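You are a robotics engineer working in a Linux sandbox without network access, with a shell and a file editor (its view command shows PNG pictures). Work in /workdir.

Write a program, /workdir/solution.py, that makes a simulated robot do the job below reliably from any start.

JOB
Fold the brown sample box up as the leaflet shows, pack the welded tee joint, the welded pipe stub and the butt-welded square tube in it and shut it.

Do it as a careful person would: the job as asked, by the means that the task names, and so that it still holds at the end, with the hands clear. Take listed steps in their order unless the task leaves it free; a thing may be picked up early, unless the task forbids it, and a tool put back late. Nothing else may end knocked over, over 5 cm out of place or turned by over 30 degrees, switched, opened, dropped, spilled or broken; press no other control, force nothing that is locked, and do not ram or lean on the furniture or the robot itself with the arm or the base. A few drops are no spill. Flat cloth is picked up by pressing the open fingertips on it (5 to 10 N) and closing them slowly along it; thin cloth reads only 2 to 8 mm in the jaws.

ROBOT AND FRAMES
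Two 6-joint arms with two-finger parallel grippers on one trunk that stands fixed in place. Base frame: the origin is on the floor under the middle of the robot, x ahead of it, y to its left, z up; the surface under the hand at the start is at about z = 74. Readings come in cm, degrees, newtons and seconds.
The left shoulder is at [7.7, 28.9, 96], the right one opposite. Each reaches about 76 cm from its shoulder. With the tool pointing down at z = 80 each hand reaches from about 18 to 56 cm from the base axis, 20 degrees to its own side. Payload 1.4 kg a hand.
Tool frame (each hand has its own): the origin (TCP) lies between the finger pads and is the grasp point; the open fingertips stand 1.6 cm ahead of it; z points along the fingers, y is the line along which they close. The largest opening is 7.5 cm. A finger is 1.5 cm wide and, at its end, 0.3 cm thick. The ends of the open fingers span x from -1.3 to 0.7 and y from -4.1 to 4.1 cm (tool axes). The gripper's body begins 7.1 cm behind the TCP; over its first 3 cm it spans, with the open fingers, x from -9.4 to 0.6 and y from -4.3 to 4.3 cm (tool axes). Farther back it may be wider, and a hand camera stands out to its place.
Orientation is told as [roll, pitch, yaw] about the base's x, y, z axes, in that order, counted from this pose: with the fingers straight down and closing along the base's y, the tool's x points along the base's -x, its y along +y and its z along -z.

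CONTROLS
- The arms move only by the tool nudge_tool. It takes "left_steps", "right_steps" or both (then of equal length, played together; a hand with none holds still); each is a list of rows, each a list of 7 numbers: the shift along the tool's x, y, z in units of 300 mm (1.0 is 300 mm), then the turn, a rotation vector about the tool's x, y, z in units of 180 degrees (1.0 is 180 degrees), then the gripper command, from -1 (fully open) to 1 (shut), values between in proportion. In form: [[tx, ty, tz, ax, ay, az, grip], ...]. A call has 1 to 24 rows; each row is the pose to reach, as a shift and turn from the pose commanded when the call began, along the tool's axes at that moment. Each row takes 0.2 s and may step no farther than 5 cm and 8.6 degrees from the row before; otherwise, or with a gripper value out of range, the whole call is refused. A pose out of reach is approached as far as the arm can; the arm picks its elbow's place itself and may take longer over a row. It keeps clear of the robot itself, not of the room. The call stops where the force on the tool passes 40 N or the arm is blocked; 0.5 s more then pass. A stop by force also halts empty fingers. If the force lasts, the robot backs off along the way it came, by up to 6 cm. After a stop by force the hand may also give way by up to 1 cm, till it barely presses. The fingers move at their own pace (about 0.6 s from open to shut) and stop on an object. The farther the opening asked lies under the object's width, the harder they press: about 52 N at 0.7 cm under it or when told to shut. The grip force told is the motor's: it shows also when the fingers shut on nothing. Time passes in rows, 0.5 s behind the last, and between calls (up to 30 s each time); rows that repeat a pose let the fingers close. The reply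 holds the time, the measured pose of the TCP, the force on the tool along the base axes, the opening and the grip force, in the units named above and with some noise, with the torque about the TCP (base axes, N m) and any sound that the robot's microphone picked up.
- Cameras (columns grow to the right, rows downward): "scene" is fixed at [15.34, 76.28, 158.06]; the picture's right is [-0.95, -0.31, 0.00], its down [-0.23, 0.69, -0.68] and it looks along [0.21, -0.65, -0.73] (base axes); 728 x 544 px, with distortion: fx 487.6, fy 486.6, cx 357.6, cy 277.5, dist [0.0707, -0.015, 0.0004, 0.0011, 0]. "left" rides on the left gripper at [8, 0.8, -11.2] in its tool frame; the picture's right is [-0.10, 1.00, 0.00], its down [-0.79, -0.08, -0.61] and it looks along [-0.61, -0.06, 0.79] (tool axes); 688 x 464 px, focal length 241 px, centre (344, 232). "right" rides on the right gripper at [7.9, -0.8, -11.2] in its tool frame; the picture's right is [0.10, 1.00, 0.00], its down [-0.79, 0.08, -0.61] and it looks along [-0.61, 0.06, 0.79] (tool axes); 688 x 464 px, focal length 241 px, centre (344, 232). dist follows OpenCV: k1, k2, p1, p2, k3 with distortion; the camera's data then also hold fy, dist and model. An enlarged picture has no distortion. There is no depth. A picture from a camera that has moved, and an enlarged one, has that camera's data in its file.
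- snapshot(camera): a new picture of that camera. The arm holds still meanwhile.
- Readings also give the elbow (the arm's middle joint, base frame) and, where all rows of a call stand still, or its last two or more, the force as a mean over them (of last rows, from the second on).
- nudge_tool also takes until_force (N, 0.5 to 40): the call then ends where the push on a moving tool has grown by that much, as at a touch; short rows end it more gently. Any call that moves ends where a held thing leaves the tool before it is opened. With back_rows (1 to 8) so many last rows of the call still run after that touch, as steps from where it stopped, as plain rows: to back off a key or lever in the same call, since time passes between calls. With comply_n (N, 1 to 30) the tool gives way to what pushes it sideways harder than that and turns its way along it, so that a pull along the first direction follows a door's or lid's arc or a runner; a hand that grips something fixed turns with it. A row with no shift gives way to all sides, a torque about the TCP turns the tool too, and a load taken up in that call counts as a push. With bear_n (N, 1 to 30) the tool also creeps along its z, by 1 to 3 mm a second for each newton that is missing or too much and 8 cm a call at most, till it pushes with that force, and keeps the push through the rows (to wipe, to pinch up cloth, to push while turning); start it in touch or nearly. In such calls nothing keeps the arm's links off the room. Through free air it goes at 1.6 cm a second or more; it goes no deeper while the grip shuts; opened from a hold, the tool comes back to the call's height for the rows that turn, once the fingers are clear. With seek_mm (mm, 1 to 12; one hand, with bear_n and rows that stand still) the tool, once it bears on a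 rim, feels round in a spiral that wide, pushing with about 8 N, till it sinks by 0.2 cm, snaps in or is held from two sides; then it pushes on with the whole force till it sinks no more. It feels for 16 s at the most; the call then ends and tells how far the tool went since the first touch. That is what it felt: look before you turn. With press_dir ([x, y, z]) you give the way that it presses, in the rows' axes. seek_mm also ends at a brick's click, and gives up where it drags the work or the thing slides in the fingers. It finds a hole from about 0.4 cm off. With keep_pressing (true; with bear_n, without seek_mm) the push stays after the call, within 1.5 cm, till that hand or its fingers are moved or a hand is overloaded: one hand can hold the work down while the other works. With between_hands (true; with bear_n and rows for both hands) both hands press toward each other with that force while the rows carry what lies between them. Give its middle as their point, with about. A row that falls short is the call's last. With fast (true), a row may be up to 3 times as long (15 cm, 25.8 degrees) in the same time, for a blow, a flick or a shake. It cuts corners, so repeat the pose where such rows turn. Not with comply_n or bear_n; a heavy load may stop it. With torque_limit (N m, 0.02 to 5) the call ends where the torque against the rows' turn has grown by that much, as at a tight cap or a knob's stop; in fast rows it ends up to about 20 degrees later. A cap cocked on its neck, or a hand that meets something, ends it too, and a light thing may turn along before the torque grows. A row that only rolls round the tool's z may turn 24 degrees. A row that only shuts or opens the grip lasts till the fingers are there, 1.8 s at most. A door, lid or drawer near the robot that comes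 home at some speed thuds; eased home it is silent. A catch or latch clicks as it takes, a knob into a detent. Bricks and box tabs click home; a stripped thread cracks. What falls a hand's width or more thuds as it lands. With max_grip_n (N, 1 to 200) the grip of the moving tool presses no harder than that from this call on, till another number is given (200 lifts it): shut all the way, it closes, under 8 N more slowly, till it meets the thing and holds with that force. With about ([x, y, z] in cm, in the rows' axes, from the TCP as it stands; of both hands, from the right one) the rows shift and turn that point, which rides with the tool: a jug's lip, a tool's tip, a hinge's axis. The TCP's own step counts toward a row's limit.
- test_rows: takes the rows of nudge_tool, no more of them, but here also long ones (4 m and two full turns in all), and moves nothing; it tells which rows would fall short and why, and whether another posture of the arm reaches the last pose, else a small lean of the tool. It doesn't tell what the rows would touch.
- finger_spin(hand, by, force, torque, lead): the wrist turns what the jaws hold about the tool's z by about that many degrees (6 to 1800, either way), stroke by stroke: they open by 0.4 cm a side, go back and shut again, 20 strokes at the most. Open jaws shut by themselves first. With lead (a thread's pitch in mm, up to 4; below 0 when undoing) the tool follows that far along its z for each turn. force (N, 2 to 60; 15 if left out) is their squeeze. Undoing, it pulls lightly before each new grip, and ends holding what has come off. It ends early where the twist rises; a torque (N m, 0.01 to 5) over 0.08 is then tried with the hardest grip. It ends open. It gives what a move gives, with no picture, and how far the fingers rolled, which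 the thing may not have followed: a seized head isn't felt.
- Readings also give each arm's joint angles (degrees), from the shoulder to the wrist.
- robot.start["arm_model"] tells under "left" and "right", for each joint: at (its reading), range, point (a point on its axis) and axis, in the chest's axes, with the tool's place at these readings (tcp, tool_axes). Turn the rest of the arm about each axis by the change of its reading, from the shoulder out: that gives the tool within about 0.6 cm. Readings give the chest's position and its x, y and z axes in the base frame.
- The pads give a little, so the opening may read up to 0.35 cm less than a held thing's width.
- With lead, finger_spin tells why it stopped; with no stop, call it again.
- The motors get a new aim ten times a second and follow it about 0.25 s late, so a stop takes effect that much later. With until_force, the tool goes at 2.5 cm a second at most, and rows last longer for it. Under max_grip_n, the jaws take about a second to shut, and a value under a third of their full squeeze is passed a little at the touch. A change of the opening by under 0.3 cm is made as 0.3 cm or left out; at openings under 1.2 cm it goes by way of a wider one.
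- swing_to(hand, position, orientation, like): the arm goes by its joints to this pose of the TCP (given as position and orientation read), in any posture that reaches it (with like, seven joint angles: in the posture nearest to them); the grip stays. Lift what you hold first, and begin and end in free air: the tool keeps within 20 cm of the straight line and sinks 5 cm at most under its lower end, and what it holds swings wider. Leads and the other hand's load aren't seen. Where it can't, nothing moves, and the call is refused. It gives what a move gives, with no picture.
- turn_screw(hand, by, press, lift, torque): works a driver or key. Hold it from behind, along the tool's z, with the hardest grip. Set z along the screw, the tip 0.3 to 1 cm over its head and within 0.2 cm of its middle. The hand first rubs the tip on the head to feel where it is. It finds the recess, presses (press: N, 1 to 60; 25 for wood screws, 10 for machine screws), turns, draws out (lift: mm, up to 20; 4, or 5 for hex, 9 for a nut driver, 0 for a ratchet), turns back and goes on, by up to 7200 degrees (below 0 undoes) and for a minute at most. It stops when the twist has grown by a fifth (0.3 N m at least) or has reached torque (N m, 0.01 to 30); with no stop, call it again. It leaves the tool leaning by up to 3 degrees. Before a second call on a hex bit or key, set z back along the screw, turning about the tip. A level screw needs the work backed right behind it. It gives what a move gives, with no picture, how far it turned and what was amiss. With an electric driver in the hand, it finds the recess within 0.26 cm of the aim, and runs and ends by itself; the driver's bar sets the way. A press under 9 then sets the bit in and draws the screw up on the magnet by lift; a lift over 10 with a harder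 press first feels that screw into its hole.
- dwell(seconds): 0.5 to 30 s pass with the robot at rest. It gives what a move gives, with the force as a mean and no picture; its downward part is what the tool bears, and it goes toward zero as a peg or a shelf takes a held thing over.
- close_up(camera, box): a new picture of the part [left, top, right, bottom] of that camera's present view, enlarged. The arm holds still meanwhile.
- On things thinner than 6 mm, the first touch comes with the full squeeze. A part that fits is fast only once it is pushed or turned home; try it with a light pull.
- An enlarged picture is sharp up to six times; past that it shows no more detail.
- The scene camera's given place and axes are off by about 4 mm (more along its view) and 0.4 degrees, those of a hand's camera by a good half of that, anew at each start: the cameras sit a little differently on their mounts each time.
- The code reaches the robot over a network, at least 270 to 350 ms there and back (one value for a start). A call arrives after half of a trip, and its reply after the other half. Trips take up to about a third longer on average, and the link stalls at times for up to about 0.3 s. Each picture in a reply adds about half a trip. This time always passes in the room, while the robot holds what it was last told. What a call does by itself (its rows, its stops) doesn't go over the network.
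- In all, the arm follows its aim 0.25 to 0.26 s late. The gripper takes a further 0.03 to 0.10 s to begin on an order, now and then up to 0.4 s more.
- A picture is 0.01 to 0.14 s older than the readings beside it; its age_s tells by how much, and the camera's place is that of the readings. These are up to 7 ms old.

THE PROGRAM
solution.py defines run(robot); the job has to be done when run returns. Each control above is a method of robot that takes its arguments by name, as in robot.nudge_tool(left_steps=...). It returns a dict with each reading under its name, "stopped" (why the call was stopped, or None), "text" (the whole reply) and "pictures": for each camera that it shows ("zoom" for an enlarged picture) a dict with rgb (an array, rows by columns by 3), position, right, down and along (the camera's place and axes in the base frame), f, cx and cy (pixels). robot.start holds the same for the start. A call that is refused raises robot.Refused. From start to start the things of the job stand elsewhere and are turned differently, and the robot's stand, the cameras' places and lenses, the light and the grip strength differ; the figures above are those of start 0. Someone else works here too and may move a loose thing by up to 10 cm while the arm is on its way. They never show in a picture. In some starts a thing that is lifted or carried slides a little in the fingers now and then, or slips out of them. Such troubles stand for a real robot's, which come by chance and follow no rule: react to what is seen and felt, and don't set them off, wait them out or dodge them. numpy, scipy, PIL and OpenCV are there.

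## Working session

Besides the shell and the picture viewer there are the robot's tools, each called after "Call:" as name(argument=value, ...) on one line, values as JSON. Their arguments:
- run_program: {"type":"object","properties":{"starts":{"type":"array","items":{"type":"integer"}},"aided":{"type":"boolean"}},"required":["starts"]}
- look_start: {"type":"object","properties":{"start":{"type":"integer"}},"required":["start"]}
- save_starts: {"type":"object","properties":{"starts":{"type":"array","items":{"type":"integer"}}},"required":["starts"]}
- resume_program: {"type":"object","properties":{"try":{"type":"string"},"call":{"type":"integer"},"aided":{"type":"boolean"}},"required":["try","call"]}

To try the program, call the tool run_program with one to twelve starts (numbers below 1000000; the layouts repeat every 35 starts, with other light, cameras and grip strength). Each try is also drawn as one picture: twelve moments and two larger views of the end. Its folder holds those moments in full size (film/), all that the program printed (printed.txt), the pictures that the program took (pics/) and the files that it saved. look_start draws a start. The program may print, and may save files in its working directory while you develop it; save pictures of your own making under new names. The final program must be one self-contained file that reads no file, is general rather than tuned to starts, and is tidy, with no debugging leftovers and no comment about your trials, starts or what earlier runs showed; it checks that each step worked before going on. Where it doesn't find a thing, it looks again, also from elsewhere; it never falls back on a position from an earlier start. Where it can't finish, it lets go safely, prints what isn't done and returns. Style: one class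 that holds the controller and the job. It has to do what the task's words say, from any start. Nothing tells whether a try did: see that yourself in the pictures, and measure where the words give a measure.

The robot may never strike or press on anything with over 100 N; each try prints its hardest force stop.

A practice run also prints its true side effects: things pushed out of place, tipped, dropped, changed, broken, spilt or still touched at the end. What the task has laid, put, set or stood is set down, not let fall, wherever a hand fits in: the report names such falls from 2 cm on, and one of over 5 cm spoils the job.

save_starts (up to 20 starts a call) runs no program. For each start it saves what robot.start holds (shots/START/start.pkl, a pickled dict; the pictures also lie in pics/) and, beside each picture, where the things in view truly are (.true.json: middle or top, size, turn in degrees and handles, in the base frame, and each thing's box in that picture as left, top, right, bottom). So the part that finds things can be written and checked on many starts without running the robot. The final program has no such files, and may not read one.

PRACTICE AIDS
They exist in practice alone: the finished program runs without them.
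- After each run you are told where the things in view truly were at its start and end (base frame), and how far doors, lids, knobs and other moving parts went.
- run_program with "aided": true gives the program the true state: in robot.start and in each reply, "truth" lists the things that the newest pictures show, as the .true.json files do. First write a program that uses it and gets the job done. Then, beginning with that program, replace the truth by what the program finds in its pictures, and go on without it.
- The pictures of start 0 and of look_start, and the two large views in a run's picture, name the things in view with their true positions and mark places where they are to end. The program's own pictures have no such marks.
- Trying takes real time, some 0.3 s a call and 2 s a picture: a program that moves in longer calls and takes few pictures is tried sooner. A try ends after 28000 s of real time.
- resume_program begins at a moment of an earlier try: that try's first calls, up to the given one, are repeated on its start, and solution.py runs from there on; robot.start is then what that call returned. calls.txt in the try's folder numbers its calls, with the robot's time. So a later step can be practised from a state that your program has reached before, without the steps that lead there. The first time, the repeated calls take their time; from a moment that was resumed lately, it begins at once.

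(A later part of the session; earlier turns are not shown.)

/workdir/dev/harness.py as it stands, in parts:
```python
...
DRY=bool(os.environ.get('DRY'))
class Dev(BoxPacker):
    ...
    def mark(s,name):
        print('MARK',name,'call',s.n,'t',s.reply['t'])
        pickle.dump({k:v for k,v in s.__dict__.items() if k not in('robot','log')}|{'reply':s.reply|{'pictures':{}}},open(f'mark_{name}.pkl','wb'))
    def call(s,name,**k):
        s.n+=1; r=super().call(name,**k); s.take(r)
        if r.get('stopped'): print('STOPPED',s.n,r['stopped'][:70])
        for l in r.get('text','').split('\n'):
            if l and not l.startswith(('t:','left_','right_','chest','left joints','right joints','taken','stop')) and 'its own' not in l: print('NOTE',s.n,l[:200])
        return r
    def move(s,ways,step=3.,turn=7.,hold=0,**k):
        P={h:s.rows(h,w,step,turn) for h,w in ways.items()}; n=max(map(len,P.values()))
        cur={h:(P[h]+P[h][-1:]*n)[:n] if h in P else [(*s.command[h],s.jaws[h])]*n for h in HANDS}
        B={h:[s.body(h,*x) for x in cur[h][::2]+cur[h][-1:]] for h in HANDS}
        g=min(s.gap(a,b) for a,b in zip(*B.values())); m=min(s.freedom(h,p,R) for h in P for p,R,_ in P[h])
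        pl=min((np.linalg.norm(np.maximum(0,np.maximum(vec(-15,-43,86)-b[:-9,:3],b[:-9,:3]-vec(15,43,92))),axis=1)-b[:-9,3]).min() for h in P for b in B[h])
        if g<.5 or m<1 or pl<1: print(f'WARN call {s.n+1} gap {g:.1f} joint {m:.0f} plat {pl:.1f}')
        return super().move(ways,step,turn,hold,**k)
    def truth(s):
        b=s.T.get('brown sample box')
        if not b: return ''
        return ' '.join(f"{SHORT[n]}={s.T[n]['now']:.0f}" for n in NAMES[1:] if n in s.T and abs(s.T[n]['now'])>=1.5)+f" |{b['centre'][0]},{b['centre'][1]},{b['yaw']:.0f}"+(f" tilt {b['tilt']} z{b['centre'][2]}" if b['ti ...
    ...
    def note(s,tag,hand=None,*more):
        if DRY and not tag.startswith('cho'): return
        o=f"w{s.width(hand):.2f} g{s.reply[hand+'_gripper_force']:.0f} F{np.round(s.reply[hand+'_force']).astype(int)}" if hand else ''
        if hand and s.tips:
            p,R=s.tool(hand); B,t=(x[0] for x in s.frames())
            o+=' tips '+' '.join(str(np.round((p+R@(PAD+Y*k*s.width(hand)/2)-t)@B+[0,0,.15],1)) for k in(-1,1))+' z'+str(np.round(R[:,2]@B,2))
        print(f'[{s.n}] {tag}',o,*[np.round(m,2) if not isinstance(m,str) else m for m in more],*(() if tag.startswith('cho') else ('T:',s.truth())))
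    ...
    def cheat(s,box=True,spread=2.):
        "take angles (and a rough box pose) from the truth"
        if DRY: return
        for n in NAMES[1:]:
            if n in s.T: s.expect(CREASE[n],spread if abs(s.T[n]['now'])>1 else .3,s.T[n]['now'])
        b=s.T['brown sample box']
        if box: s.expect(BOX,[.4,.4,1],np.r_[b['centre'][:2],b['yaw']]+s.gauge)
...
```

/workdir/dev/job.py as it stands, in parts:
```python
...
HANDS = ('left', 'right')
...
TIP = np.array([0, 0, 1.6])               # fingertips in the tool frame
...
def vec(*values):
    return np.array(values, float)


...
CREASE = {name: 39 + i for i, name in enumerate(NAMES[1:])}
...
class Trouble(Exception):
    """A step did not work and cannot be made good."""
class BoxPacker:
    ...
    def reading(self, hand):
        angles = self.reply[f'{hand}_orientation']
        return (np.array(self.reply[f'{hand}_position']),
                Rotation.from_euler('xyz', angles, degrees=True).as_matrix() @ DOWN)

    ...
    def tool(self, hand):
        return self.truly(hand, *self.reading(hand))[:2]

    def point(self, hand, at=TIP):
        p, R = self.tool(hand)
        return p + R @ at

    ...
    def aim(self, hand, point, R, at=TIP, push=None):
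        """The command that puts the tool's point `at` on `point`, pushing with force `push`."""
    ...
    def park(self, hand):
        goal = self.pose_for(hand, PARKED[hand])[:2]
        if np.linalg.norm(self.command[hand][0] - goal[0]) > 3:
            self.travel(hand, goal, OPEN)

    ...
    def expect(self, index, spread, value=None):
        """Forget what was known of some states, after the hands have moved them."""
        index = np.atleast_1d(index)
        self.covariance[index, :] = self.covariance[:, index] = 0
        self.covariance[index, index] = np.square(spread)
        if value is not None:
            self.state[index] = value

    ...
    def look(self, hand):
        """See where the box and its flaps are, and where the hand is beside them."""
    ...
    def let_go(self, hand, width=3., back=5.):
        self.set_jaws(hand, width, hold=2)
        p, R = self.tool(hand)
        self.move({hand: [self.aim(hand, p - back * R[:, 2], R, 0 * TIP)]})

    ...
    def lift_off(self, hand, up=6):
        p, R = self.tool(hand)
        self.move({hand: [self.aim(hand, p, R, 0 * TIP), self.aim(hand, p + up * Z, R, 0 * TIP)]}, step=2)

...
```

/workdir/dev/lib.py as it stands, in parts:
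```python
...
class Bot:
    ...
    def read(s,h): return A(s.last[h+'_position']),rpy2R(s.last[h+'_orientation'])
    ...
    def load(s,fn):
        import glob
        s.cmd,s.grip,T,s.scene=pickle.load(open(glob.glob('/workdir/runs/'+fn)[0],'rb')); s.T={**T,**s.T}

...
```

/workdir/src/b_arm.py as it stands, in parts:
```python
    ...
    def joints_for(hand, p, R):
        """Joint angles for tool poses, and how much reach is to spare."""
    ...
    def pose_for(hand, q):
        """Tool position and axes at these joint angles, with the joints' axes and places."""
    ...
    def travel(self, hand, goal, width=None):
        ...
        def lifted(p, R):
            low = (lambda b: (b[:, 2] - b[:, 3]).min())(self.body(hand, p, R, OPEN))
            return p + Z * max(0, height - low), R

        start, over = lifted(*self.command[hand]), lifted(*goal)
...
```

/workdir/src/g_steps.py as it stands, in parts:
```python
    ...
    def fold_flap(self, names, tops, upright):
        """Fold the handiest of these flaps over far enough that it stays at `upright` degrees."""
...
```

```bash
cd /workdir && cat src/g_steps.py; cat dev/dry.py; cat dev/build.py; ls dev runs | head -120
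```

```text
    # ------------------------------------------------------------------ the steps of the leaflet

    def ways_to_lift(self, name, tops):
        """Hands and places for lifting a flap by its edge and turning it to one of `tops`."""
        for hand, offset, camera, top in product(HANDS, FLAPS[name][1], (-1, 1), tops):
            flap = self.flap(name, offset, camera)
            poses = [(flap.hinge + out * flap.out + up * Z, flap.axes(angle)) for out, up, angle in
                     ((2.5, 0, 86), (2.5, 8, 90), (2, 2, 124), (-2, 0, 86), (-2, 8, 90))]
            poses.append((flap.hinge + (flap.length - 1.5) * flap.way(top), flap.axes(top)))
            yield SimpleNamespace(hand=hand, name=name, place=(name, offset, camera), top=top, poses=poses,
                                  cost=abs(offset) / 10 + (max(tops) - top) / 15, tag=(name, offset, camera, top))

    def take_flap(self, hand, place):
        """Get a flap between the pads. Returns how deep it is held, or 0 if it was missed."""
        name, offset, camera = place
        flap = self.flap(*place)
        if self.angle(name) > 48:
            self.pinch(hand, self.edge_grip(place, 1.7), {name: 87})
            return 1.7 * self.holds_card(hand)
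        self.travel(hand, self.aim(hand, flap.hinge + 2 * flap.out + 7 * Z, flap.axes(90)), OPEN)
        self.look(hand)
        for _ in range(4):
            if self.slope(place) >= 11.5:
                break
            self.break_crease(hand, self.flap(*place), self.slope(place), .35 if name == 'inner wall' else 1.2)
            self.moved(.6, {name: (self.angle(name) + 11, 8)})
            self.look(hand)
            self.note('broken')
        return self.grab(hand, self.flap(*place), self.slope(place)) * self.holds_card(hand)

    def fold_flap(self, names, tops, upright):
        """Fold the handiest of these flaps over far enough that it stays at `upright` degrees."""
        for _ in range(5):
            way, = self.choose(lambda: (way for name in names for way in self.ways_to_lift(name, tops)))
            hand, name, names = way.hand, way.name, [way.name]
            lap = self.take_flap(hand, way.place)
            top = way.top if lap < 3 else min(way.top, 125)
            if lap:
                self.swing(hand, self.flap(*way.place), lap, steps(87, top, 8))
                self.call('dwell', seconds=10); self.note('top', hand)
                self.swing(hand, self.flap(*way.place), lap, steps(top, 85, 8))
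            self.let_go(hand, 6, 5)
            self.moved(1, {name: (.6 * (top - 12) if lap else 15, 30)})
            self.look(hand); self.note('swung')
            for _ in range(3 if way.top == min(tops) else 0):
                if not 48 < self.angle(name) < upright:
                    break
                self.press_over(hand, self.flap(*way.place), self.angle(name), 170)
                self.moved(.7, {name: (self.angle(name) + 12, 20)})
                self.look(hand); self.note('pressed')
            if self.angle(name) >= upright:
                return name
            raise Trouble('dev')
        raise Trouble(f'the {name} does not stay up')

    def fold_ear(self, name):
        """Pinch an ear from above and twist it in."""
        side, (u, v), _, _ = PANELS[name]
        su, sv = np.sign(u), np.sign(v)

        def ways():
            for hand, camera, stand in product(HANDS, (-1, 1), (80, 87)):
                grip = self.grip(name, (su * 13.6, sv * 12.3), (su, 0), camera)
                poses = [self.gripped(grip, self.bent({side: stand, name: a})) for a in (0, 40, 80, 120, 155)]
                yield SimpleNamespace(hand=hand, grip=grip, stand=stand, cost=(87 - stand) / 10, tag=(camera, stand),
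                                      poses=poses + [(p + 6 * Z, R) for p, R in poses[:3:2]])

        way, = self.choose(ways)
        hand, grip = way.hand, way.grip

        def states(*angles):
            return [self.bent({side: way.stand, name: a}) for a in np.concatenate(angles)]

        self.pinch(hand, grip, {side: way.stand})
        self.carry(hand, grip, states(steps(self.angle(name), 155, 10)), 5)
        self.carry(hand, grip, states(steps(155, 90, 10)), 3)
        self.let_go(hand, 2.5, 4)
        self.moved(.6, {name: (75, 30), side: (self.angle(side), 3)})
        self.look(hand)
        self.note('ear')

    def rolled(self, wall, curl):
        """The state with the front wall at `wall` and the inner wall turned by `curl` from it."""
        top = .55 * curl
        return self.bent({'front wall': wall, 'wall top': top, 'inner wall': curl - top})

    def front_hand(self):
        return 'right' if cos(self.state[BOX[2]]) > 0 else 'left'

    def ways_to_hold(self):
        """Ways for the other hand to hold the base down while the front is worked on."""
        base = self.frames()[0][0]
        for camera, lean, tilt in product((-1, 1), (-15, 0, 15), (20, 30)):
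            R = tool_axes(base @ vec(sin(lean), -sin(tilt), -1), camera * base @ X)
            spot = (2 * camera, 2.5)
            p = self.on('base', *spot)
            yield SimpleNamespace(hand=OTHER[self.front_hand()], spot=spot, R=R, poses=[(p, R), (p + 8 * Z, R)],
                                  cost=abs(lean) / 10 + (30 - tilt) / 10, tag=(camera, lean, tilt))

    def lift_path(self, offset, camera, wall0, curl0):
        """Rows (place, tool axes, point of the tool, opening, push) that lift the front by its edge."""
        flap, path = self.flap('front wall', offset, camera), []
        panel, spot, _ = self.edge_grip(('inner wall', offset, camera), 0)
        for wall, curl, lap, tool, width, inward, up in through(
                (wall0, curl0, 1.2, 86, 6, 6, -1), (wall0 + 10, curl0 + 12, 1.2, 68, 6, 6, 1),
                (45, curl0 + 12, 1.5, 68, 5, 4, 0), (88, curl0 + 12, 1.8, 87, 4, 4, 0), size=5):
            turns, shifts = self.frames(self.rolled(wall, curl))
            tip = turns[panel] @ (spot - CARD / 2 * Z) + shifts[panel] - lap * flap.way(tool)
            tip[2] = max(tip[2], TABLE)
            path.append((tip, flap.axes(tool), flap.pad(width), width, up * Z - inward * flap.out))
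        return path

    def roll_path(self, offset, camera, wall0, curl0):
        """Rows (place, tool axes, point of the tool, opening, push) that roll the front in."""
        flap, path = self.flap('front wall', offset, camera), []
        panel, spot, _ = self.edge_grip(('inner wall', offset, camera), 0)
        for wall, curl, away, tool, width, press in through(
                (wall0, curl0, 2.2, 72, 2, 0), (wall0, curl0, .4, 72, 2, 0), (84, curl0 + 12, .3, 72, 5, 2),
                (88, 92, 0, 82, 6, 4), size=6):
            turns, shifts = self.frames(self.rolled(wall, curl))
            tip = turns[panel] @ (spot - CARD / 2 * Z) + shifts[panel] - 1.7 * flap.way(max(wall + curl, 86))
            path.append((tip + away * flap.out, flap.axes(tool), flap.pad(-width), width,
                         press * flap.way(wall + curl + 90)))
        for inside, height, tool, width, press in through(
                (3.8, 5, 84, 5.4, 6), (3.8, 4, 88, 4.6, 8), (3.7, 2.6, 90, 4, 9), (2.4, 1.9, 90, 2.6, 6),
                (1.6, 1.7, 90, 1.8, 4), (.8, 1.6, 90, .9, 2), size=.7):
            path.append((flap.hinge - inside * flap.out + height * Z, flap.axes(tool),
                         flap.pad(-width), width, -press * Z))
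        return path

    def ways_along(self, path, *arguments):
        for offset, camera in product((0, 2.5), (-1, 1)):
            poses = [(p + R @ (PAD - at), R) for p, R, at, _, _ in path(offset, camera, *arguments)[::4]]
            yield SimpleNamespace(hand=self.front_hand(), place=(offset, camera), cost=abs(offset - 2.5) / 5,
                                  poses=poses + [(p + 6 * Z, R) for p, R in poses[::2]], tag=(offset, camera))

    def commands(self, hand, path):
        return [(*self.aim(hand, p, R, at, push), width) for p, R, at, width, push in path]

    def curl(self):
        return self.angle('wall top') + self.angle('inner wall')

    def crease_front(self):
        """Bend the wall top's crease a little, so that a finger fits under the front's edge."""
        way, = self.choose(lambda: self.ways_to_lift('wall top', (90,)))
        hand, place = way.hand, way.place
        flap = self.flap(*place)
        self.travel(hand, self.aim(hand, flap.hinge + 2 * flap.out + 7 * Z, flap.axes(90)), OPEN)
        self.look(hand)
        for _ in range(4):
            if self.slope(place) >= 2.5:
                return
            self.break_crease(hand, self.flap(*place), self.slope(place), 1.1, 28)
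            self.moved(.6, {'wall top': (self.angle("wall top") + 3, 4)})
            self.look(hand)
            self.note('broken')

    def raise_front(self):
        """Lift the front wall by its edge while the other hand holds the base."""
        way, holder, _ = self.choose(lambda: self.ways_along(self.lift_path, 0, 4), self.ways_to_hold,
                                     lambda: self.ways_along(self.roll_path, 48, 15))
        hand = way.hand
        p, R, at, width, _ = self.lift_path(*way.place, 0, 4)[0]
        self.travel(hand, self.aim(hand, p + 6 * Z, R, at), width)
        self.look(hand)
        self.hold_down(holder.hand, self.on('base', *holder.spot, CARD / 2), holder.R, 20); self.mark('held')
        self.lift_front(way)

    def lift_front(self, way):
        hand, flap = way.hand, self.flap('front wall', *way.place)
        path = self.lift_path(*way.place, self.angle('front wall'), self.curl())
        p, R, at, width, _ = path[0]
        start = p + .8 * flap.out
        near = self.aim(hand, start + 1.3 * Z, R, at)
        self.move({hand: [near]}, step=1.5, hold=1)
        self.settle(hand, near)
        self.touch_down(hand, start, R, at, 2); self.note('down', hand)
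        commands = self.commands(hand, path)
        self.move({hand: commands[:1]}, step=.7, hold=2); self.note('against', hand)
        for part in np.array_split(np.arange(1, len(path)), 4):
            self.move({hand: [commands[i] for i in part]}, hold=0); self.note('lift', hand)
        self.move({hand: [self.aim(hand, p, R, at) for p, R, at, _, _ in path[:-12:-2]]})
        self.lift_off(hand, 5)
        self.moved(.7, {'front wall': (40, 20), 'wall top': (self.angle('wall top'), 5)})
        self.look(hand); self.note('raised')

    def roll_front(self):
        angles = self.angle('front wall'), self.curl()
        way = self.best(lambda: self.ways_along(self.roll_path, *angles))
        hand = way.hand
        path = self.commands(hand, self.roll_path(*way.place, *angles))
        self.travel(hand, path[0][:2], path[0][2])
        for part in np.array_split(np.arange(1, len(path)), 10):
            self.move({hand: [path[i] for i in part]}, hold=0); self.note('roll', hand)
        self.set_jaws(hand, 0); self.note('squeezed', hand); self.mark('sq')
        self.let_go(hand, 3.5, 6); self.note('done')
import os,sys,runpy; os.environ['DRY']='1'; sys.path.insert(0,'/workdir/dev')
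import harness
os.makedirs('/tmp/dry',exist_ok=True); os.chdir('/tmp/dry')
runpy.run_path('/workdir/solution.py')['run'](harness.Mock(int(sys.argv[1])))
"""concatenate src/*.py -> dev/job.py"""
import glob
open('/workdir/dev/job.py','w').write(''.join(open(f).read() for f in sorted(glob.glob('/workdir/src/*.py'))))
dev:
__pycache__
build.py
cam.py
dry.py
geom.py
gview.py
harness.py
job.py
kin.py
lib.py
ov.py
poses.pkl
prim.py
see.py
top.py

runs:
003_start4
004_start4
005_start4
006_start4
007_start4
008_start4
009_start4
010_start16
011_start16
012_start16
013_start13
014_start13
015_start13
016_start13
017_start13
018_start13
019_start13
020_start13
021_start13
022_start15
023_start15
024_start15
025_start15
026_start15
027_start15
028_start27
029_start27
030_start27
031_start27
032_start27
033_start27
034_start27
035_start27
036_start27
037_start27
038_start27
039_start27
040_start27
041_start27
042_start27
043_start27
044_start27
045_start27
046_start27
047_start27
048_start27
049_start27
050_start27
051_start27
052_start27
053_start27
054_start27
055_start27
056_start27
057_start27
058_start27
059_start27
060_start27
061_start27
062_start27
063_start27
064_start27
065_start27
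066_start27
067_start27
068_start27
069_start27
070_start27
071_start27
```

```bash
cd /workdir && ls pics | head -50; ls runs/071_start27 runs/071_start27/film; tail -5 runs/071_start27/calls.txt; cat runs/071_start27/printed.txt | tail -30; cat shots/27/pics/000_scene.true.json | python3 -c "
import json,sys
for t in json.load(sys.stdin)['things']: print({k:v for k,v in t.items() if k!='box'})"
```

```text
m.png
top.png
runs/071_start27:
calls.txt
film
film.png
ov_230.png
ov_231.png
pics
printed.txt
solution.py
view_230.pkl
view_231.pkl

runs/071_start27/film:
00_463s.png
01_463s.png
02_463s.png
03_481s.png
04_481s.png
05_481s.png
06_481s.png
07_481s.png
08_481s.png
09_503s.png
10_503s.png
11_503s.png
238 496.3 s nudge_tool
239 498.0 s nudge_tool
240 499.7 s nudge_tool
241 501.4 s nudge_tool
242 503.1 s nudge_tool
[223] light w1.10 g8 F[-4 -4  4] tips [ 2.3 -7.7  2.6] [ 2.3 -8.7  2.5] z[ 0.    0.09 -1.  ] T: FW=90 WT=53 IW=122 LS=88 LFE=90 LBE=80 RS=88 RFE=90 RBE=81 |33.9,19.5,-20
WARN call 225 gap -0.2 joint 6 plat 9.9
NOTE 225 the right forearm leant on something, up to 12 N
[232] touch w0.00 g36 F[-2  1  2] tips [ 8.5 -8.2  6. ] [ 8.5 -8.2  6. ] z[-0.23 -0.48 -0.85] T: FW=90 WT=55 IW=120 BW=-2 LS=88 LFE=90 LBE=80 RS=88 RFE=90 RBE=80 |34.1,19.3,-20 tilt 1 z74.3
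WARN call 233 gap -3.5 joint 16 plat 23.9
[233] press w0.00 g36 F[ 0 -2 26] tips [ 8.6 -8.1  5.5] [ 8.6 -8.1  5.5] z[-0.23 -0.47 -0.85] T: FW=90 WT=71 IW=109 BW=-2 LS=88 LFE=90 LBE=80 RS=88 RFE=90 RBE=80 |34.1,19.3,-20 tilt 3 z74.6
WARN call 234 gap -1.1 joint 16 plat 8.0
[234] w 2.2 w2.19 g0 F[1 0 0] tips [ 2.  -7.2  0.6] [ 2.  -9.4  0.7] z[-0.02 -0.06 -1.  ] T: FW=90 WT=70 IW=109 LS=88 LFE=90 LBE=80 RS=88 RFE=90 RBE=80 |34.1,19.3,-20 tilt 1 z74.3
WARN call 235 gap -1.0 joint 16 plat 8.4
[235] w 1.0 w1.10 g7 F[-3 -7  1] tips [ 2.2 -7.8  0.6] [ 2.2 -8.9  0.7] z[-0.01 -0.05 -1.  ] T: FW=90 WT=70 IW=109 LS=88 LFE=90 LBE=80 RS=88 RFE=90 RBE=80 |34.1,19.3,-20
WARN call 236 gap -0.8 joint 16 plat 8.6
[236] w 2.8 w2.79 g0 F[ 0 -2  0] tips [ 2.1 -6.7  0.7] [ 2.1 -9.5  0.8] z[-0.02 -0.05 -1.  ] T: FW=90 WT=70 IW=109 LS=88 LFE=90 LBE=80 RS=88 RFE=90 RBE=80 |34.1,19.3,-20
WARN call 237 gap -1.0 joint 16 plat 8.4
STOPPED 237 stopped in row 4 (right hand): the held thing left the tool; the comma
NOTE 237 heard: click, click
WARN call 238 gap -2.9 joint 16 plat 8.4
[238] w 1.0 w1.03 g0 F[0 3 0] tips [ 2.2 -7.8  0.7] [ 2.2 -8.9  0.7] z[-0.01 -0.05 -1.  ] T: FW=90 WT=86 IW=94 LS=89 LFE=90 LBE=80 RS=89 RFE=90 RBE=80 |34.2,19.3,-20
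WARN call 239 gap -0.8 joint 16 plat 8.6
[239] w 3.2 w3.21 g0 F[-2 -2  0] tips [ 2.2 -6.6  0.7] [ 2.2 -9.8  0.9] z[-0.01 -0.07 -1.  ] T: FW=90 WT=88 IW=92 LS=89 LFE=90 LBE=80 RS=89 RFE=90 RBE=80 |34.2,19.3,-20
WARN call 240 gap -1.0 joint 16 plat 8.4
[240] w 1.0 w1.03 g0 F[2 3 0] tips [ 2.2 -7.9  0.5] [ 2.2 -8.9  0.6] z[-0.01 -0.06 -1.  ] T: FW=90 WT=90 IW=91 LS=89 LFE=90 LBE=80 RS=89 RFE=90 RBE=80 |34.2,19.3,-20
WARN call 241 gap -0.9 joint 16 plat 8.5
[241] w 2.2 w2.22 g0 F[-1 -2  2] tips [ 2.1 -7.3  0.7] [ 2.1 -9.5  0.9] z[-0.01 -0.07 -1.  ] T: FW=90 WT=90 IW=90 LS=89 LFE=90 LBE=80 RS=89 RFE=90 RBE=80 |34.2,19.3,-20
WARN call 242 gap -1.0 joint 16 plat 8.4
[242] w 0.6 w0.89 g31 F[2 2 0] tips [ 2.1 -8.   0.7] [ 2.1 -8.8  0.8] z[-0.01 -0.05 -1.  ] T: FW=90 WT=90 IW=90 LS=89 LFE=90 LBE=80 RS=89 RFE=90 RBE=80 |34.2,19.3,-20
{'name': 'brown sample box', 'centre': [42.6, 14.8, 74.1], 'size': [20.3, 17.3, 0.3], 'yaw': 8.0, 'tilt': 0, 'foot_top_z': [74.0, 74.3]}
{'name': 'welded tee joint', 'centre': [27.0, -19.1, 75.3], 'size': [7.0, 4.4, 2.7], 'yaw': 24.0, 'tilt': 0, 'foot_top_z': [74.0, 76.7]}
{'name': 'brown sample box inside', 'top': [42.5, 15.0, 74.3], 'size': [17.6, 13.6], 'yaw': 8.0}
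{'name': 'welded pipe stub', 'centre': [38.2, -19.8, 75.3], 'size': [4.6, 4.6, 2.7], 'yaw': 172.0, 'tilt': 0, 'foot_top_z': [74.0, 76.7]}
{'name': 'butt-welded square tube', 'centre': [48.7, -13.4, 75.2], 'size': [8.0, 2.5, 2.5], 'yaw': 116.0, 'tilt': 0, 'foot_top_z': [74.0, 76.5]}
{'name': 'brown sample box inner wall', 'centre': [44.8, -2.3, 74.1], 'handles': [[45.1, -4.1, 74.1]], 'moves': 'turns', 'axis': [-0.99, -0.13, 0.0], 'pivot': [44.5, 0.3, 74.1], 'now': -0.0, 'shut_open': [90.0, 0.0]}
{'name': 'brown sample box left front ear', 'centre': [31.4, 2.0, 74.1], 'handles': [[32.7, -0.1, 74.1]], 'moves': 'turns', 'axis': [-0.99, -0.13, 0.0], 'pivot': [30.9, 4.9, 74.1], 'now': -0.0, 'shut_open': [90.0, 0.0]}
{'name': 'brown sample box wall top', 'centre': [44.4, 0.7, 74.1], 'moves': 'turns', 'axis': [-0.99, -0.13, 0.0], 'pivot': [44.4, 1.0, 74.1], 'now': -0.0, 'shut_open': [90.0, 0.0]}
{'name': 'brown sample box left side', 'centre': [29.9, 13.2, 74.1], 'moves': 'turns', 'axis': [-0.13, 0.99, 0.0], 'pivot': [32.5, 13.5, 74.1], 'now': 0.0, 'shut_open': [90.0, 0.0]}
{'name': 'brown sample box front wall', 'centre': [44.1, 3.6, 74.1], 'moves': 'turns', 'axis': [-0.99, -0.13, 0.0], 'pivot': [43.7, 6.3, 74.1], 'now': -0.0, 'shut_open': [90.0, 0.0]}
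{'name': 'brown sample box left back ear', 'centre': [28.4, 24.3, 74.1], 'handles': [[29.1, 26.7, 74.1]], 'moves': 'turns', 'axis': [0.99, 0.13, 0.0], 'pivot': [28.7, 21.4, 74.1], 'now': 0.0, 'shut_open': [90.0, 0.0]}
{'name': 'brown sample box back wall', 'centre': [41.1, 26.1, 74.1], 'moves': 'turns', 'axis': [0.99, 0.13, 0.0], 'pivot': [41.4, 23.4, 74.1], 'now': -0.0, 'shut_open': [90.0, 0.0]}
{'name': 'brown sample box right front ear', 'centre': [56.7, 5.4, 74.1], 'handles': [[56.6, 3.1, 74.1]], 'moves': 'turns', 'axis': [-0.99, -0.13, 0.0], 'pivot': [56.4, 8.3, 74.1], 'now': -0.0, 'shut_open': [90.0, 0.0]}
{'name': 'brown sample box left lid wing', 'centre': [27.9, 35.6, 74.1], 'handles': [[26.2, 36.6, 74.1]], 'moves': 'turns', 'axis': [-0.13, 0.99, 0.0], 'pivot': [30.0, 35.5, 74.1], 'now': 0.0, 'shut_open': [90.0, 0.0]}
{'name': 'brown sample box right side', 'centre': [55.3, 16.5, 74.1], 'moves': 'turns', 'axis': [0.13, -0.99, 0.0], 'pivot': [52.6, 16.2, 74.1], 'now': 0.0, 'shut_open': [90.0, 0.0]}
{'name': 'brown sample box lid', 'centre': [39.6, 36.8, 74.1], 'moves': 'turns', 'axis': [0.99, 0.13, 0.0], 'pivot': [40.7, 28.7, 74.1], 'now': 0.0, 'shut_open': [90.0, 0.0]}
```

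```bash
cd /workdir && ls start0/pics; ls /tmp/*.png | head -40; grep -l -i leaflet /tmp/*.py | head; python3 - <<'E'
import json
for c in ('scene','left','right'):
  for t in json.load(open(f'shots/27/pics/000_{c}.true.json'))['things']:
    if 'lid' in t['name']: print(c,{k:v for k,v in t.items() if k!='box'})
E
```

```text
000_left.json
000_left.png
000_right.json
000_right.png
000_scene.json
000_scene.png
/tmp/a.png
/tmp/b.png
/tmp/m0.png
/tmp/m1.png
/tmp/m2.png
/tmp/m3.png
scene {'name': 'brown sample box left lid wing', 'centre': [27.9, 35.6, 74.1], 'handles': [[26.2, 36.6, 74.1]], 'moves': 'turns', 'axis': [-0.13, 0.99, 0.0], 'pivot': [30.0, 35.5, 74.1], 'now': 0.0, 'shut_open': [90.0, 0.0]}
scene {'name': 'brown sample box lid', 'centre': [39.6, 36.8, 74.1], 'moves': 'turns', 'axis': [0.99, 0.13, 0.0], 'pivot': [40.7, 28.7, 74.1], 'now': 0.0, 'shut_open': [90.0, 0.0]}
left {'name': 'brown sample box left lid wing', 'centre': [27.9, 35.6, 74.1], 'handles': [[26.2, 36.6, 74.1]], 'moves': 'turns', 'axis': [-0.13, 0.99, 0.0], 'pivot': [30.0, 35.5, 74.1], 'now': 0.0, 'shut_open': [90.0, 0.0]}
left {'name': 'brown sample box lid', 'centre': [39.6, 36.8, 74.1], 'moves': 'turns', 'axis': [0.99, 0.13, 0.0], 'pivot': [40.7, 28.7, 74.1], 'now': 0.0, 'shut_open': [90.0, 0.0]}
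right {'name': 'brown sample box left lid wing', 'centre': [27.9, 35.6, 74.1], 'handles': [[26.2, 36.6, 74.1]], 'moves': 'turns', 'axis': [-0.13, 0.99, 0.0], 'pivot': [30.0, 35.5, 74.1], 'now': 0.0, 'shut_open': [90.0, 0.0]}
right {'name': 'brown sample box lid', 'centre': [39.6, 36.8, 74.1], 'moves': 'turns', 'axis': [0.99, 0.13, 0.0], 'pivot': [40.7, 28.7, 74.1], 'now': 0.0, 'shut_open': [90.0, 0.0]}
```

View /workdir/runs/071_start27/film/11_503s.png

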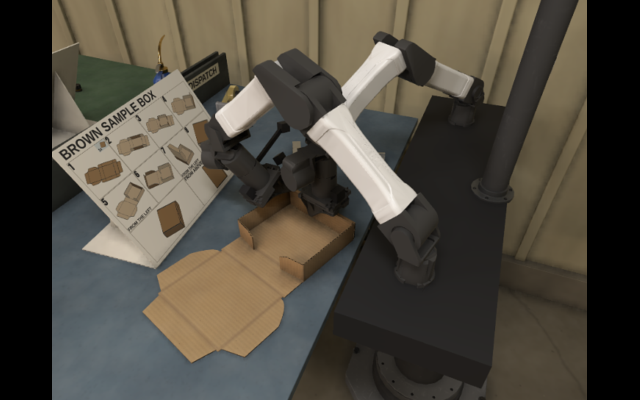

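```bash
cd /workdir && cat > solution.py <<'E'
import sys; sys.path.insert(0,'/workdir/dev')
from harness import *
def run(robot):
    b=Dev(robot,('066_start27','down')); b.tips=False
    if not DRY: b.reply=robot.start
    b.n=242; b.command={h:b.reading(h) for h in HANDS}; b.jaws={'left':0,'right':.6}
    b.cheat()
    if DRY:
        for n in ('front wall','wall top','inner wall'): b.expect(CREASE[n],1,90)
    b.lift_off('left',7); b.let_go('right',3,8)
    b.move({'left':[b.aim('left',b.point('left')+vec(6,10,0),b.tool('left')[1])]})
    b.park('right'); b.park('left'); b.look('left'); b.note('free')
    v=b.call('close_up',camera='scene',box=[20,130,260,330])
    b.mark('latched')
    names=['left lid wing','right lid wing']
    while names:
        names.remove(b.fold_flap(names,(120,140),60))
    b.mark('wings')
    b.fold_flap(['lid flap'],(120,140),60)
    b.mark('flap')
E
sed -i "s/            raise Trouble('dev')\n//" src/g_steps.py; python3 - <<'E'
s=open('/workdir/src/g_steps.py').read()
s=s.replace("            raise Trouble('dev')\n","")
open('/workdir/src/g_steps.py','w').write(s)
E
timeout 300 python3 dev/dry.py 27 2>&1 | tail -30
```

```text
MARK latched call 252 t 464.4
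[252] choose  7.29 7.29 [ 33.43  19.36 -20.46]
[252] chose  left ('left lid wing', 1.5, -1, 120) 7.29
Traceback (most recent call last):
  File "/workdir/dev/dry.py", line 4, in <module>
    runpy.run_path('/workdir/solution.py')['run'](harness.Mock(int(sys.argv[1])))
    ~~~~~~~~~~~~~~~~~~~~~~~~~~~~~~~~~~~~~~~~~~~~~^^^^^^^^^^^^^^^^^^^^^^^^^^^^^^^^
  File "/workdir/solution.py", line 17, in run
    names.remove(b.fold_flap(names,(120,140),60))
                 ~~~~~~~~~~~^^^^^^^^^^^^^^^^^^^^
  File "/workdir/dev/job.py", line 1108, in fold_flap
    lap = self.take_flap(hand, way.place)
  File "/workdir/dev/job.py", line 1097, in take_flap
    self.break_crease(hand, self.flap(*place), self.slope(place), .35 if name == 'inner wall' else 1.2)
    ~~~~~~~~~~~~~~~~~^^^^^^^^^^^^^^^^^^^^^^^^^^^^^^^^^^^^^^^^^^^^^^^^^^^^^^^^^^^^^^^^^^^^^^^^^^^^^^^^^^
  File "/workdir/dev/job.py", line 870, in break_crease
    self.move({hand: [(*self.aim(hand, pivot, flap.axes(90 + roll / 2), flap.pad(-width), -2 * Z), width),
                        ~~~~~~~~^^^^^^^^^^^^^^^^^^^^^^^^^^^^^^^^^^^^^^^^^^^^^^^^^^^^^^^^^^^^^^^^^
  File "/workdir/dev/job.py", line 227, in aim
    raise Trouble(f'the {hand} hand cannot reach {point.round()}')
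job.Trouble: the left hand cannot reach [45. 53. 59.]
```

```bash
cd /workdir && python3 - <<'E'
s=open('dev/harness.py').read()
s=s.replace("    def truth(s):","    def aim(s,hand,point,R,at=TIP,push=None): return super().aim(hand,point,R,at,None if DRY else push)\n    def truth(s):")
open('dev/harness.py','w').write(s)
E
timeout 300 python3 dev/dry.py 27 2>&1 | tail -30
```

```text
MARK latched call 252 t 464.4
[252] choose  7.29 7.29 [ 33.43  19.36 -20.46]
[252] chose  left ('left lid wing', 1.5, -1, 120) 7.29
Traceback (most recent call last):
  File "/workdir/dev/dry.py", line 4, in <module>
    runpy.run_path('/workdir/solution.py')['run'](harness.Mock(int(sys.argv[1])))
    ~~~~~~~~~~~~~~~~~~~~~~~~~~~~~~~~~~~~~~~~~~~~~^^^^^^^^^^^^^^^^^^^^^^^^^^^^^^^^
  File "/workdir/solution.py", line 17, in run
    names.remove(b.fold_flap(names,(120,140),60))
                 ~~~~~~~~~~~^^^^^^^^^^^^^^^^^^^^
  File "/workdir/dev/job.py", line 1108, in fold_flap
    lap = self.take_flap(hand, way.place)
  File "/workdir/dev/job.py", line 1097, in take_flap
    self.break_crease(hand, self.flap(*place), self.slope(place), .35 if name == 'inner wall' else 1.2)
    ~~~~~~~~~~~~~~~~~^^^^^^^^^^^^^^^^^^^^^^^^^^^^^^^^^^^^^^^^^^^^^^^^^^^^^^^^^^^^^^^^^^^^^^^^^^^^^^^^^^
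  File "/workdir/dev/job.py", line 863, in break_crease
    way = [(*self.aim(hand, pivot, flap.axes(90 + a), flap.pad(-width + a / 130),
             ~~~~~~~~^^^^^^^^^^^^^^^^^^^^^^^^^^^^^^^^^^^^^^^^^^^^^^^^^^^^^^^^^^^^
  File "/workdir/dev/harness.py", line 36, in aim
    def aim(s,hand,point,R,at=TIP,push=None): return super().aim(hand,point,R,at,None if DRY else push)
                                                     ~~~~~~~~~~~^^^^^^^^^^^^^^^^^^^^^^^^^^^^^^^^^^^^^^^
  File "/workdir/dev/job.py", line 227, in aim
    raise Trouble(f'the {hand} hand cannot reach {point.round()}')
job.Trouble: the left hand cannot reach [42. 50. 71.]
```

```bash
cd /workdir && sed -i "s/    b.cheat()/    b.cheat()\n    if DRY: robot.c=dict(b.command)/" solution.py && timeout 300 python3 dev/dry.py 27 2>&1 | tail -30
```

```text
MARK latched call 252 t 464.4
[252] choose  7.29 7.29 [ 33.43  19.36 -20.46]
[252] chose  left ('left lid wing', 1.5, -1, 120) 7.29
[285] choose  4.58 8.74 [ 31.5  19.  -14. ]
[296] choose  8.74 8.74 [ 31.5  19.  -14. ]
[296] chose  left ('right lid wing', 1.5, 1, 140) 8.74
MARK wings call 330 t 464.4
[330] choose  9.0 9.0 [ 31.5  19.  -14. ]
[330] chose  left ('lid flap', 0, -1, 140) 9.0
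MARK flap call 363 t 464.4
```

Call:
resume_program(try="071_start27", call=242, aided=true)

```text
start 27: the program crashed; ended at 520 s after 7 calls; force stops 0; side effects: none; picture: runs/072_start27/film.png
truly, at the start (base frame, cm): brown sample box middle [42.6, 14.8, 74.1], turned 8.0 degrees; welded tee joint middle [27.0, -19.1, 75.3], turned 24.0 degrees; brown sample box inside top [42.5, 15.0, 74.3], turned 8.0 degrees; welded pipe stub middle [38.2, -19.8, 75.3], turned 172.0 degrees; butt-welded square tube middle [48.7, -13.4, 75.2], turned 116.0 degrees; brown sample box inner wall middle [44.8, -2.3, 74.1], turned to -0.0 degrees (shut 90.0, open 0.0); brown sample box left front ear middle [31.4, 2.0, 74.1], turned to -0.0 degrees (shut 90.0, open 0.0); brown sample box wall top middle [44.4, 0.7, 74.1], turned to -0.0 degrees (shut 90.0, open 0.0); brown sample box left side middle [29.9, 13.2, 74.1], turned to 0.0 degrees (shut 90.0, open 0.0); brown sample box front wall middle [44.1, 3.6, 74.1], turned to -0.0 degrees (shut 90.0, open 0.0); brown sample box left back ear middle [28.4, 24.3, 74.1], turned to 0.0 degrees (shut 90.0, open 0.0); brown sample box back wall middle [41.1, 26.1, 74.1], turned to -0.0 degrees (shut 90.0, open 0.0); brown sample box right front ear middle [56.7, 5.4, 74.1], turned to -0.0 degrees (shut 90.0, open 0.0); brown sample box left lid wing middle [27.9, 35.6, 74.1], turned to 0.0 degrees (shut 90.0, open 0.0); brown sample box right side middle [55.3, 16.5, 74.1], turned to 0.0 degrees (shut 90.0, open 0.0); brown sample box lid middle [39.6, 36.8, 74.1], turned to 0.0 degrees (shut 90.0, open 0.0)
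truly, at the end (base frame, cm): brown sample box middle [36.5, 19.6, 74.1], turned -13.0 degrees; welded tee joint middle [27.0, -19.1, 75.3], turned 24.0 degrees; brown sample box inside top [36.5, 19.8, 74.3], turned -13.0 degrees; welded pipe stub middle [38.2, -19.8, 75.3], turned 172.0 degrees; butt-welded square tube middle [48.7, -13.4, 75.2], turned 116.0 degrees; brown sample box right side middle [46.4, 17.2, 76.8], turned to 89.1 degrees (shut 90.0, open 0.0); brown sample box right back ear middle [45.6, 26.5, 76.8], turned to 80.3 degrees (shut 90.0, open 0.0); brown sample box back wall middle [39.1, 30.6, 74.1], turned to -0.0 degrees (shut 90.0, open 0.0); brown sample box wall top middle [34.5, 11.5, 79.5], turned to 88.5 degrees (shut 90.0, open 0.0); brown sample box inner wall middle [34.6, 11.8, 76.9], turned to 90.8 degrees (shut 90.0, open 0.0); brown sample box front wall middle [34.4, 11.2, 76.8], turned to 89.5 degrees (shut 90.0, open 0.0); brown sample box left back ear middle [31.4, 29.9, 76.8], turned to 80.3 degrees (shut 90.0, open 0.0); brown sample box right lid wing middle [53.1, 38.7, 74.2], turned to 0.2 degrees (shut 90.0, open 0.0); brown sample box left side middle [26.6, 22.0, 76.8], turned to 89.3 degrees (shut 90.0, open 0.0); brown sample box left front ear middle [27.5, 13.2, 76.8], turned to 89.6 degrees (shut 90.0, open 0.0); brown sample box lid middle [41.6, 41.1, 74.1], turned to -0.0 degrees (shut 90.0, open 0.0)
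truly, parts that move: brown sample box inner wall turns from 90 (shut) to 0 (open) degrees: -0 at the start, -0 to 122.2 on the way, 90.8 at the end; brown sample box left front ear turns from 90 (shut) to 0 (open) degrees: -0 at the start, -0 to 90 on the way, 89.6 at the end; brown sample box wall top turns from 90 (shut) to 0 (open) degrees: -0 at the start, -0 to 90.2 on the way, 88.5 at the end; brown sample box left side turns from 90 (shut) to 0 (open) degrees: 0 at the start, 0 to 89.3 on the way, 89.3 at the end; brown sample box front wall turns from 90 (shut) to 0 (open) degrees: -0 at the start, -0 to 90.5 on the way, 89.5 at the end; brown sample box left back ear turns from 90 (shut) to 0 (open) degrees: 0 at the start, 0 to 80.4 on the way, 80.3 at the end; brown sample box back wall turns from 90 (shut) to 0 (open) degrees: -0 at the start, -2.4 to 0.3 on the way, -0 at the end; brown sample box right front ear turns from 90 (shut) to 0 (open) degrees: -0 at the start, -0 to 90 on the way, 89.6 at the end
WARN call 243 gap -1.0 joint 5 plat 24.0
WARN call 244 gap -1.0 joint 15 plat 8.5
WARN call 245 gap -0.9 joint 0 plat 8.6
NOTE 245 right hand out of reach, approached as far as the arm can: row 2 (row 2: the arm would meet the other arm; short by 0.4 cm and 0.0 degrees)
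WARN call 246 gap -1.6 joint 1 plat 25.1
WARN call 247 gap 3.5 joint 0 plat 8.7
WARN call 249 gap 43.4 joint -5 plat 15.8
NOTE 249 left hand out of reach, approached as far as the arm can: row 1 (row 1: joint 4 at its end (1 is at the shoulder); short by 1.2 cm and 0.0 degrees)
Traceback (most recent call last):
  File "solution.py", line 13, in run
    b.park('right'); b.park('left'); b.look('left'); b.note('free')
                     ~~~~~~^^^^^^^^
  File "/workdir/dev/job.py", line 347, in park
    self.travel(hand, goal, OPEN)
    ~~~~~~~~~~~^^^^^^^^^^^^^^^^^^
  File "/workdir/dev/job.py", line 361, in travel
    raise Trouble(f'the {hand} arm was stopped on its way')
job.Trouble: the left arm was stopped on its way
```

```bash
cd /workdir && python3 - <<'E'
s=open('src/b_arm.py').read()
s=s.replace("""            return p + Z * max(0, height - low), R
""","""            q = self.joints_for(hand, p + Z * max(0, height - low), R)[0]
            return self.pose_for(hand, np.clip(q, JOINT_RANGE[:, 0] + 2, JOINT_RANGE[:, 1] - 2))[:2]
""")
open('src/b_arm.py','w').write(s)
s=open('solution.py').read()
a=s.index("    b.lift_off('left',7)"); z=s.index("b.look('left'); b.note('free')")
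s=s[:a]+"""    p,R=b.tool('left'); b.move({'left':[b.aim('left',p,R,0*TIP),b.aim('left',p-4*R[:,2],R,0*TIP),b.aim('left',p-4*R[:,2]+vec(3,8,0),R,0*TIP)]})
    b.park('left'); b.let_go('right',3,8); b.park('right'); """+s[z:]
open('solution.py','w').write(s)
E
timeout 300 python3 dev/dry.py 27 2>&1 | tail -30
```

```text
MARK latched call 251 t 464.4
[251] choose  7.29 7.29 [ 33.43  19.36 -20.46]
[251] chose  left ('left lid wing', 1.5, -1, 120) 7.29
[284] choose  4.58 8.74 [ 31.5  19.  -14. ]
[295] choose  8.74 8.74 [ 31.5  19.  -14. ]
[295] chose  left ('right lid wing', 1.5, 1, 140) 8.74
MARK wings call 329 t 464.4
[329] choose  9.0 9.0 [ 31.5  19.  -14. ]
[329] chose  left ('lid flap', 0, -1, 140) 9.0
MARK flap call 362 t 464.4
```

Call:
resume_program(try="071_start27", call=242, aided=true)

```text
start 27: the program crashed; ended at 541 s after 17 calls; force stops 0; side effects: sample box lid is still touched; sample box left dust is still touched; picture: runs/073_start27/film.png
truly, at the start (base frame, cm): brown sample box middle [42.6, 14.8, 74.1], turned 8.0 degrees; welded tee joint middle [27.0, -19.1, 75.3], turned 24.0 degrees; brown sample box inside top [42.5, 15.0, 74.3], turned 8.0 degrees; welded pipe stub middle [38.2, -19.8, 75.3], turned 172.0 degrees; butt-welded square tube middle [48.7, -13.4, 75.2], turned 116.0 degrees; brown sample box inner wall middle [44.8, -2.3, 74.1], turned to -0.0 degrees (shut 90.0, open 0.0); brown sample box left front ear middle [31.4, 2.0, 74.1], turned to -0.0 degrees (shut 90.0, open 0.0); brown sample box wall top middle [44.4, 0.7, 74.1], turned to -0.0 degrees (shut 90.0, open 0.0); brown sample box left side middle [29.9, 13.2, 74.1], turned to 0.0 degrees (shut 90.0, open 0.0); brown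 sample box front wall middle [44.1, 3.6, 74.1], turned to -0.0 degrees (shut 90.0, open 0.0); brown sample box left back ear middle [28.4, 24.3, 74.1], turned to 0.0 degrees (shut 90.0, open 0.0); brown sample box back wall middle [41.1, 26.1, 74.1], turned to -0.0 degrees (shut 90.0, open 0.0); brown sample box right front ear middle [56.7, 5.4, 74.1], turned to -0.0 degrees (shut 90.0, open 0.0); brown sample box left lid wing middle [27.9, 35.6, 74.1], turned to 0.0 degrees (shut 90.0, open 0.0); brown sample box right side middle [55.3, 16.5, 74.1], turned to 0.0 degrees (shut 90.0, open 0.0); brown sample box lid middle [39.6, 36.8, 74.1], turned to 0.0 degrees (shut 90.0, open 0.0)
truly, at the end (base frame, cm): brown sample box middle [37.4, 25.7, 74.2], turned -26.0 degrees; welded tee joint middle [27.0, -19.1, 75.3], turned 24.0 degrees; brown sample box inside top [37.4, 25.8, 74.3], turned -26.0 degrees; welded pipe stub middle [38.2, -19.8, 75.3], turned 172.0 degrees; butt-welded square tube middle [48.7, -13.4, 75.2], turned 116.0 degrees; brown sample box left lid wing middle [36.8, 51.0, 74.1], turned to 0.0 degrees (shut 90.0, open 0.0); brown sample box lid middle [47.2, 45.5, 74.1], turned to 0.0 degrees (shut 90.0, open 0.0); brown sample box lid flap middle [51.8, 54.8, 74.2], turned to 0.3 degrees (shut 90.0, open 0.0); brown sample box left back ear middle [34.7, 36.8, 76.8], turned to 80.2 degrees (shut 90.0, open 0.0); brown sample box back wall middle [42.4, 35.8, 74.2], turned to -0.0 degrees (shut 90.0, open 0.0); brown sample box right lid wing middle [57.9, 40.6, 74.2], turned to 0.4 degrees (shut 90.0, open 0.0); brown sample box right back ear middle [47.9, 30.4, 76.8], turned to 77.9 degrees (shut 90.0, open 0.0); brown sample box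 left side middle [28.2, 30.2, 76.8], turned to 89.3 degrees (shut 90.0, open 0.0); brown sample box right side middle [46.5, 21.1, 76.8], turned to 89.2 degrees (shut 90.0, open 0.0); brown sample box inner wall middle [33.8, 18.5, 76.9], turned to 91.2 degrees (shut 90.0, open 0.0); brown sample box wall top middle [33.7, 18.2, 79.5], turned to 88.0 degrees (shut 90.0, open 0.0)
truly, parts that move: brown sample box inner wall turns from 90 (shut) to 0 (open) degrees: -0 at the start, -0 to 91.2 on the way, 91.2 at the end; brown sample box left front ear turns from 90 (shut) to 0 (open) degrees: -0 at the start, -0 to -0 on the way, -0 at the end; brown sample box wall top turns from 90 (shut) to 0 (open) degrees: -0 at the start, -0 to 90.2 on the way, 88 at the end; brown sample box left side turns from 90 (shut) to 0 (open) degrees: 0 at the start, 0 to 89.3 on the way, 89.3 at the end; brown sample box front wall turns from 90 (shut) to 0 (open) degrees: -0 at the start, -0 to 90.4 on the way, 89.5 at the end; brown sample box left back ear turns from 90 (shut) to 0 (open) degrees: 0 at the start, 0 to 80.4 on the way, 80.2 at the end; brown sample box back wall turns from 90 (shut) to 0 (open) degrees: -0 at the start, -0.1 to 0.3 on the way, -0 at the end; brown sample box right front ear turns from 90 (shut) to 0 (open) degrees: -0 at the start, -0 to 89.9 on the way, 89.6 at the end
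WARN call 243 gap 0.8 joint -4 plat 24.0
WARN call 246 gap 19.7 joint -0 plat 8.6
[250] free  T: FW=90 WT=88 IW=91 LS=89 LFE=90 LBE=80 RS=89 RFE=90 RBE=78 |35.2,19.1,-21
MARK latched call 251 t 521.4
[251] choose  6.88 6.88 [ 34.33  19.46 -20.91]
[251] chose  left ('left lid wing', 1.5, -1, 120) 6.88
[259] closed w4.56 g1 F[-4 -4 13] T: FW=90 WT=88 IW=91 LS=89 LFE=90 LBE=80 RS=89 RFE=90 RBE=78 |37.4,25.7,-26
Traceback (most recent call last):
  File "solution.py", line 17, in run
    names.remove(b.fold_flap(names,(120,140),60))
                 ~~~~~~~~~~~^^^^^^^^^^^^^^^^^^^^
  File "/workdir/dev/job.py", line 1109, in fold_flap
    lap = self.take_flap(hand, way.place)
  File "/workdir/dev/job.py", line 1098, in take_flap
    self.break_crease(hand, self.flap(*place), self.slope(place), .35 if name == 'inner wall' else 1.2)
    ~~~~~~~~~~~~~~~~~^^^^^^^^^^^^^^^^^^^^^^^^^^^^^^^^^^^^^^^^^^^^^^^^^^^^^^^^^^^^^^^^^^^^^^^^^^^^^^^^^^
  File "/workdir/dev/job.py", line 864, in break_crease
    way = [(*self.aim(hand, pivot, flap.axes(90 + a), flap.pad(-width + a / 130),
             ~~~~~~~~^^^^^^^^^^^^^^^^^^^^^^^^^^^^^^^^^^^^^^^^^^^^^^^^^^^^^^^^^^^^
  File "/workdir/dev/harness.py", line 36, in aim
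    def aim(s,hand,point,R,at=TIP,push=None): return super().aim(hand,point,R,at,None if DRY else push)
                                                     ~~~~~~~~~~~^^^^^^^^^^^^^^^^^^^^^^^^^^^^^^^^^^^^^^^
  File "/workdir/dev/job.py", line 227, in aim
    raise Trouble(f'the {hand} hand cannot reach {point.round()}')
job.Trouble: the left hand cannot reach [41. 54. 75.]
```

```bash
cd /workdir && ls runs/073_start27 runs/073_start27/pics; tail -18 runs/073_start27/calls.txt
```

```text
runs/073_start27:
calls.txt
film
film.png
mark_latched.pkl
ov_250.png
ov_254.png
pics
printed.txt
solution.py
view_250.pkl
view_254.pkl

runs/073_start27/pics:
301_zoom.json
301_zoom.png
302_left.json
302_left.png
303_zoom.json
303_zoom.png
305_zoom.json
305_zoom.png
306_left.json
306_left.png
242 503.1 s nudge_tool
243 505.2 s nudge_tool
244 509.2 s nudge_tool
245 511.1 s nudge_tool
246 512.8 s nudge_tool
247 518.6 s nudge_tool
248 521.4 s nudge_tool
249 521.8 s close_up
250 522.5 s snapshot
251 523.3 s close_up
252 526.8 s nudge_tool
253 527.2 s close_up
254 527.8 s snapshot
255 530.5 s nudge_tool
256 532.2 s nudge_tool
257 535.9 s nudge_tool
258 538.2 s nudge_tool
259 540.7 s nudge_tool
```

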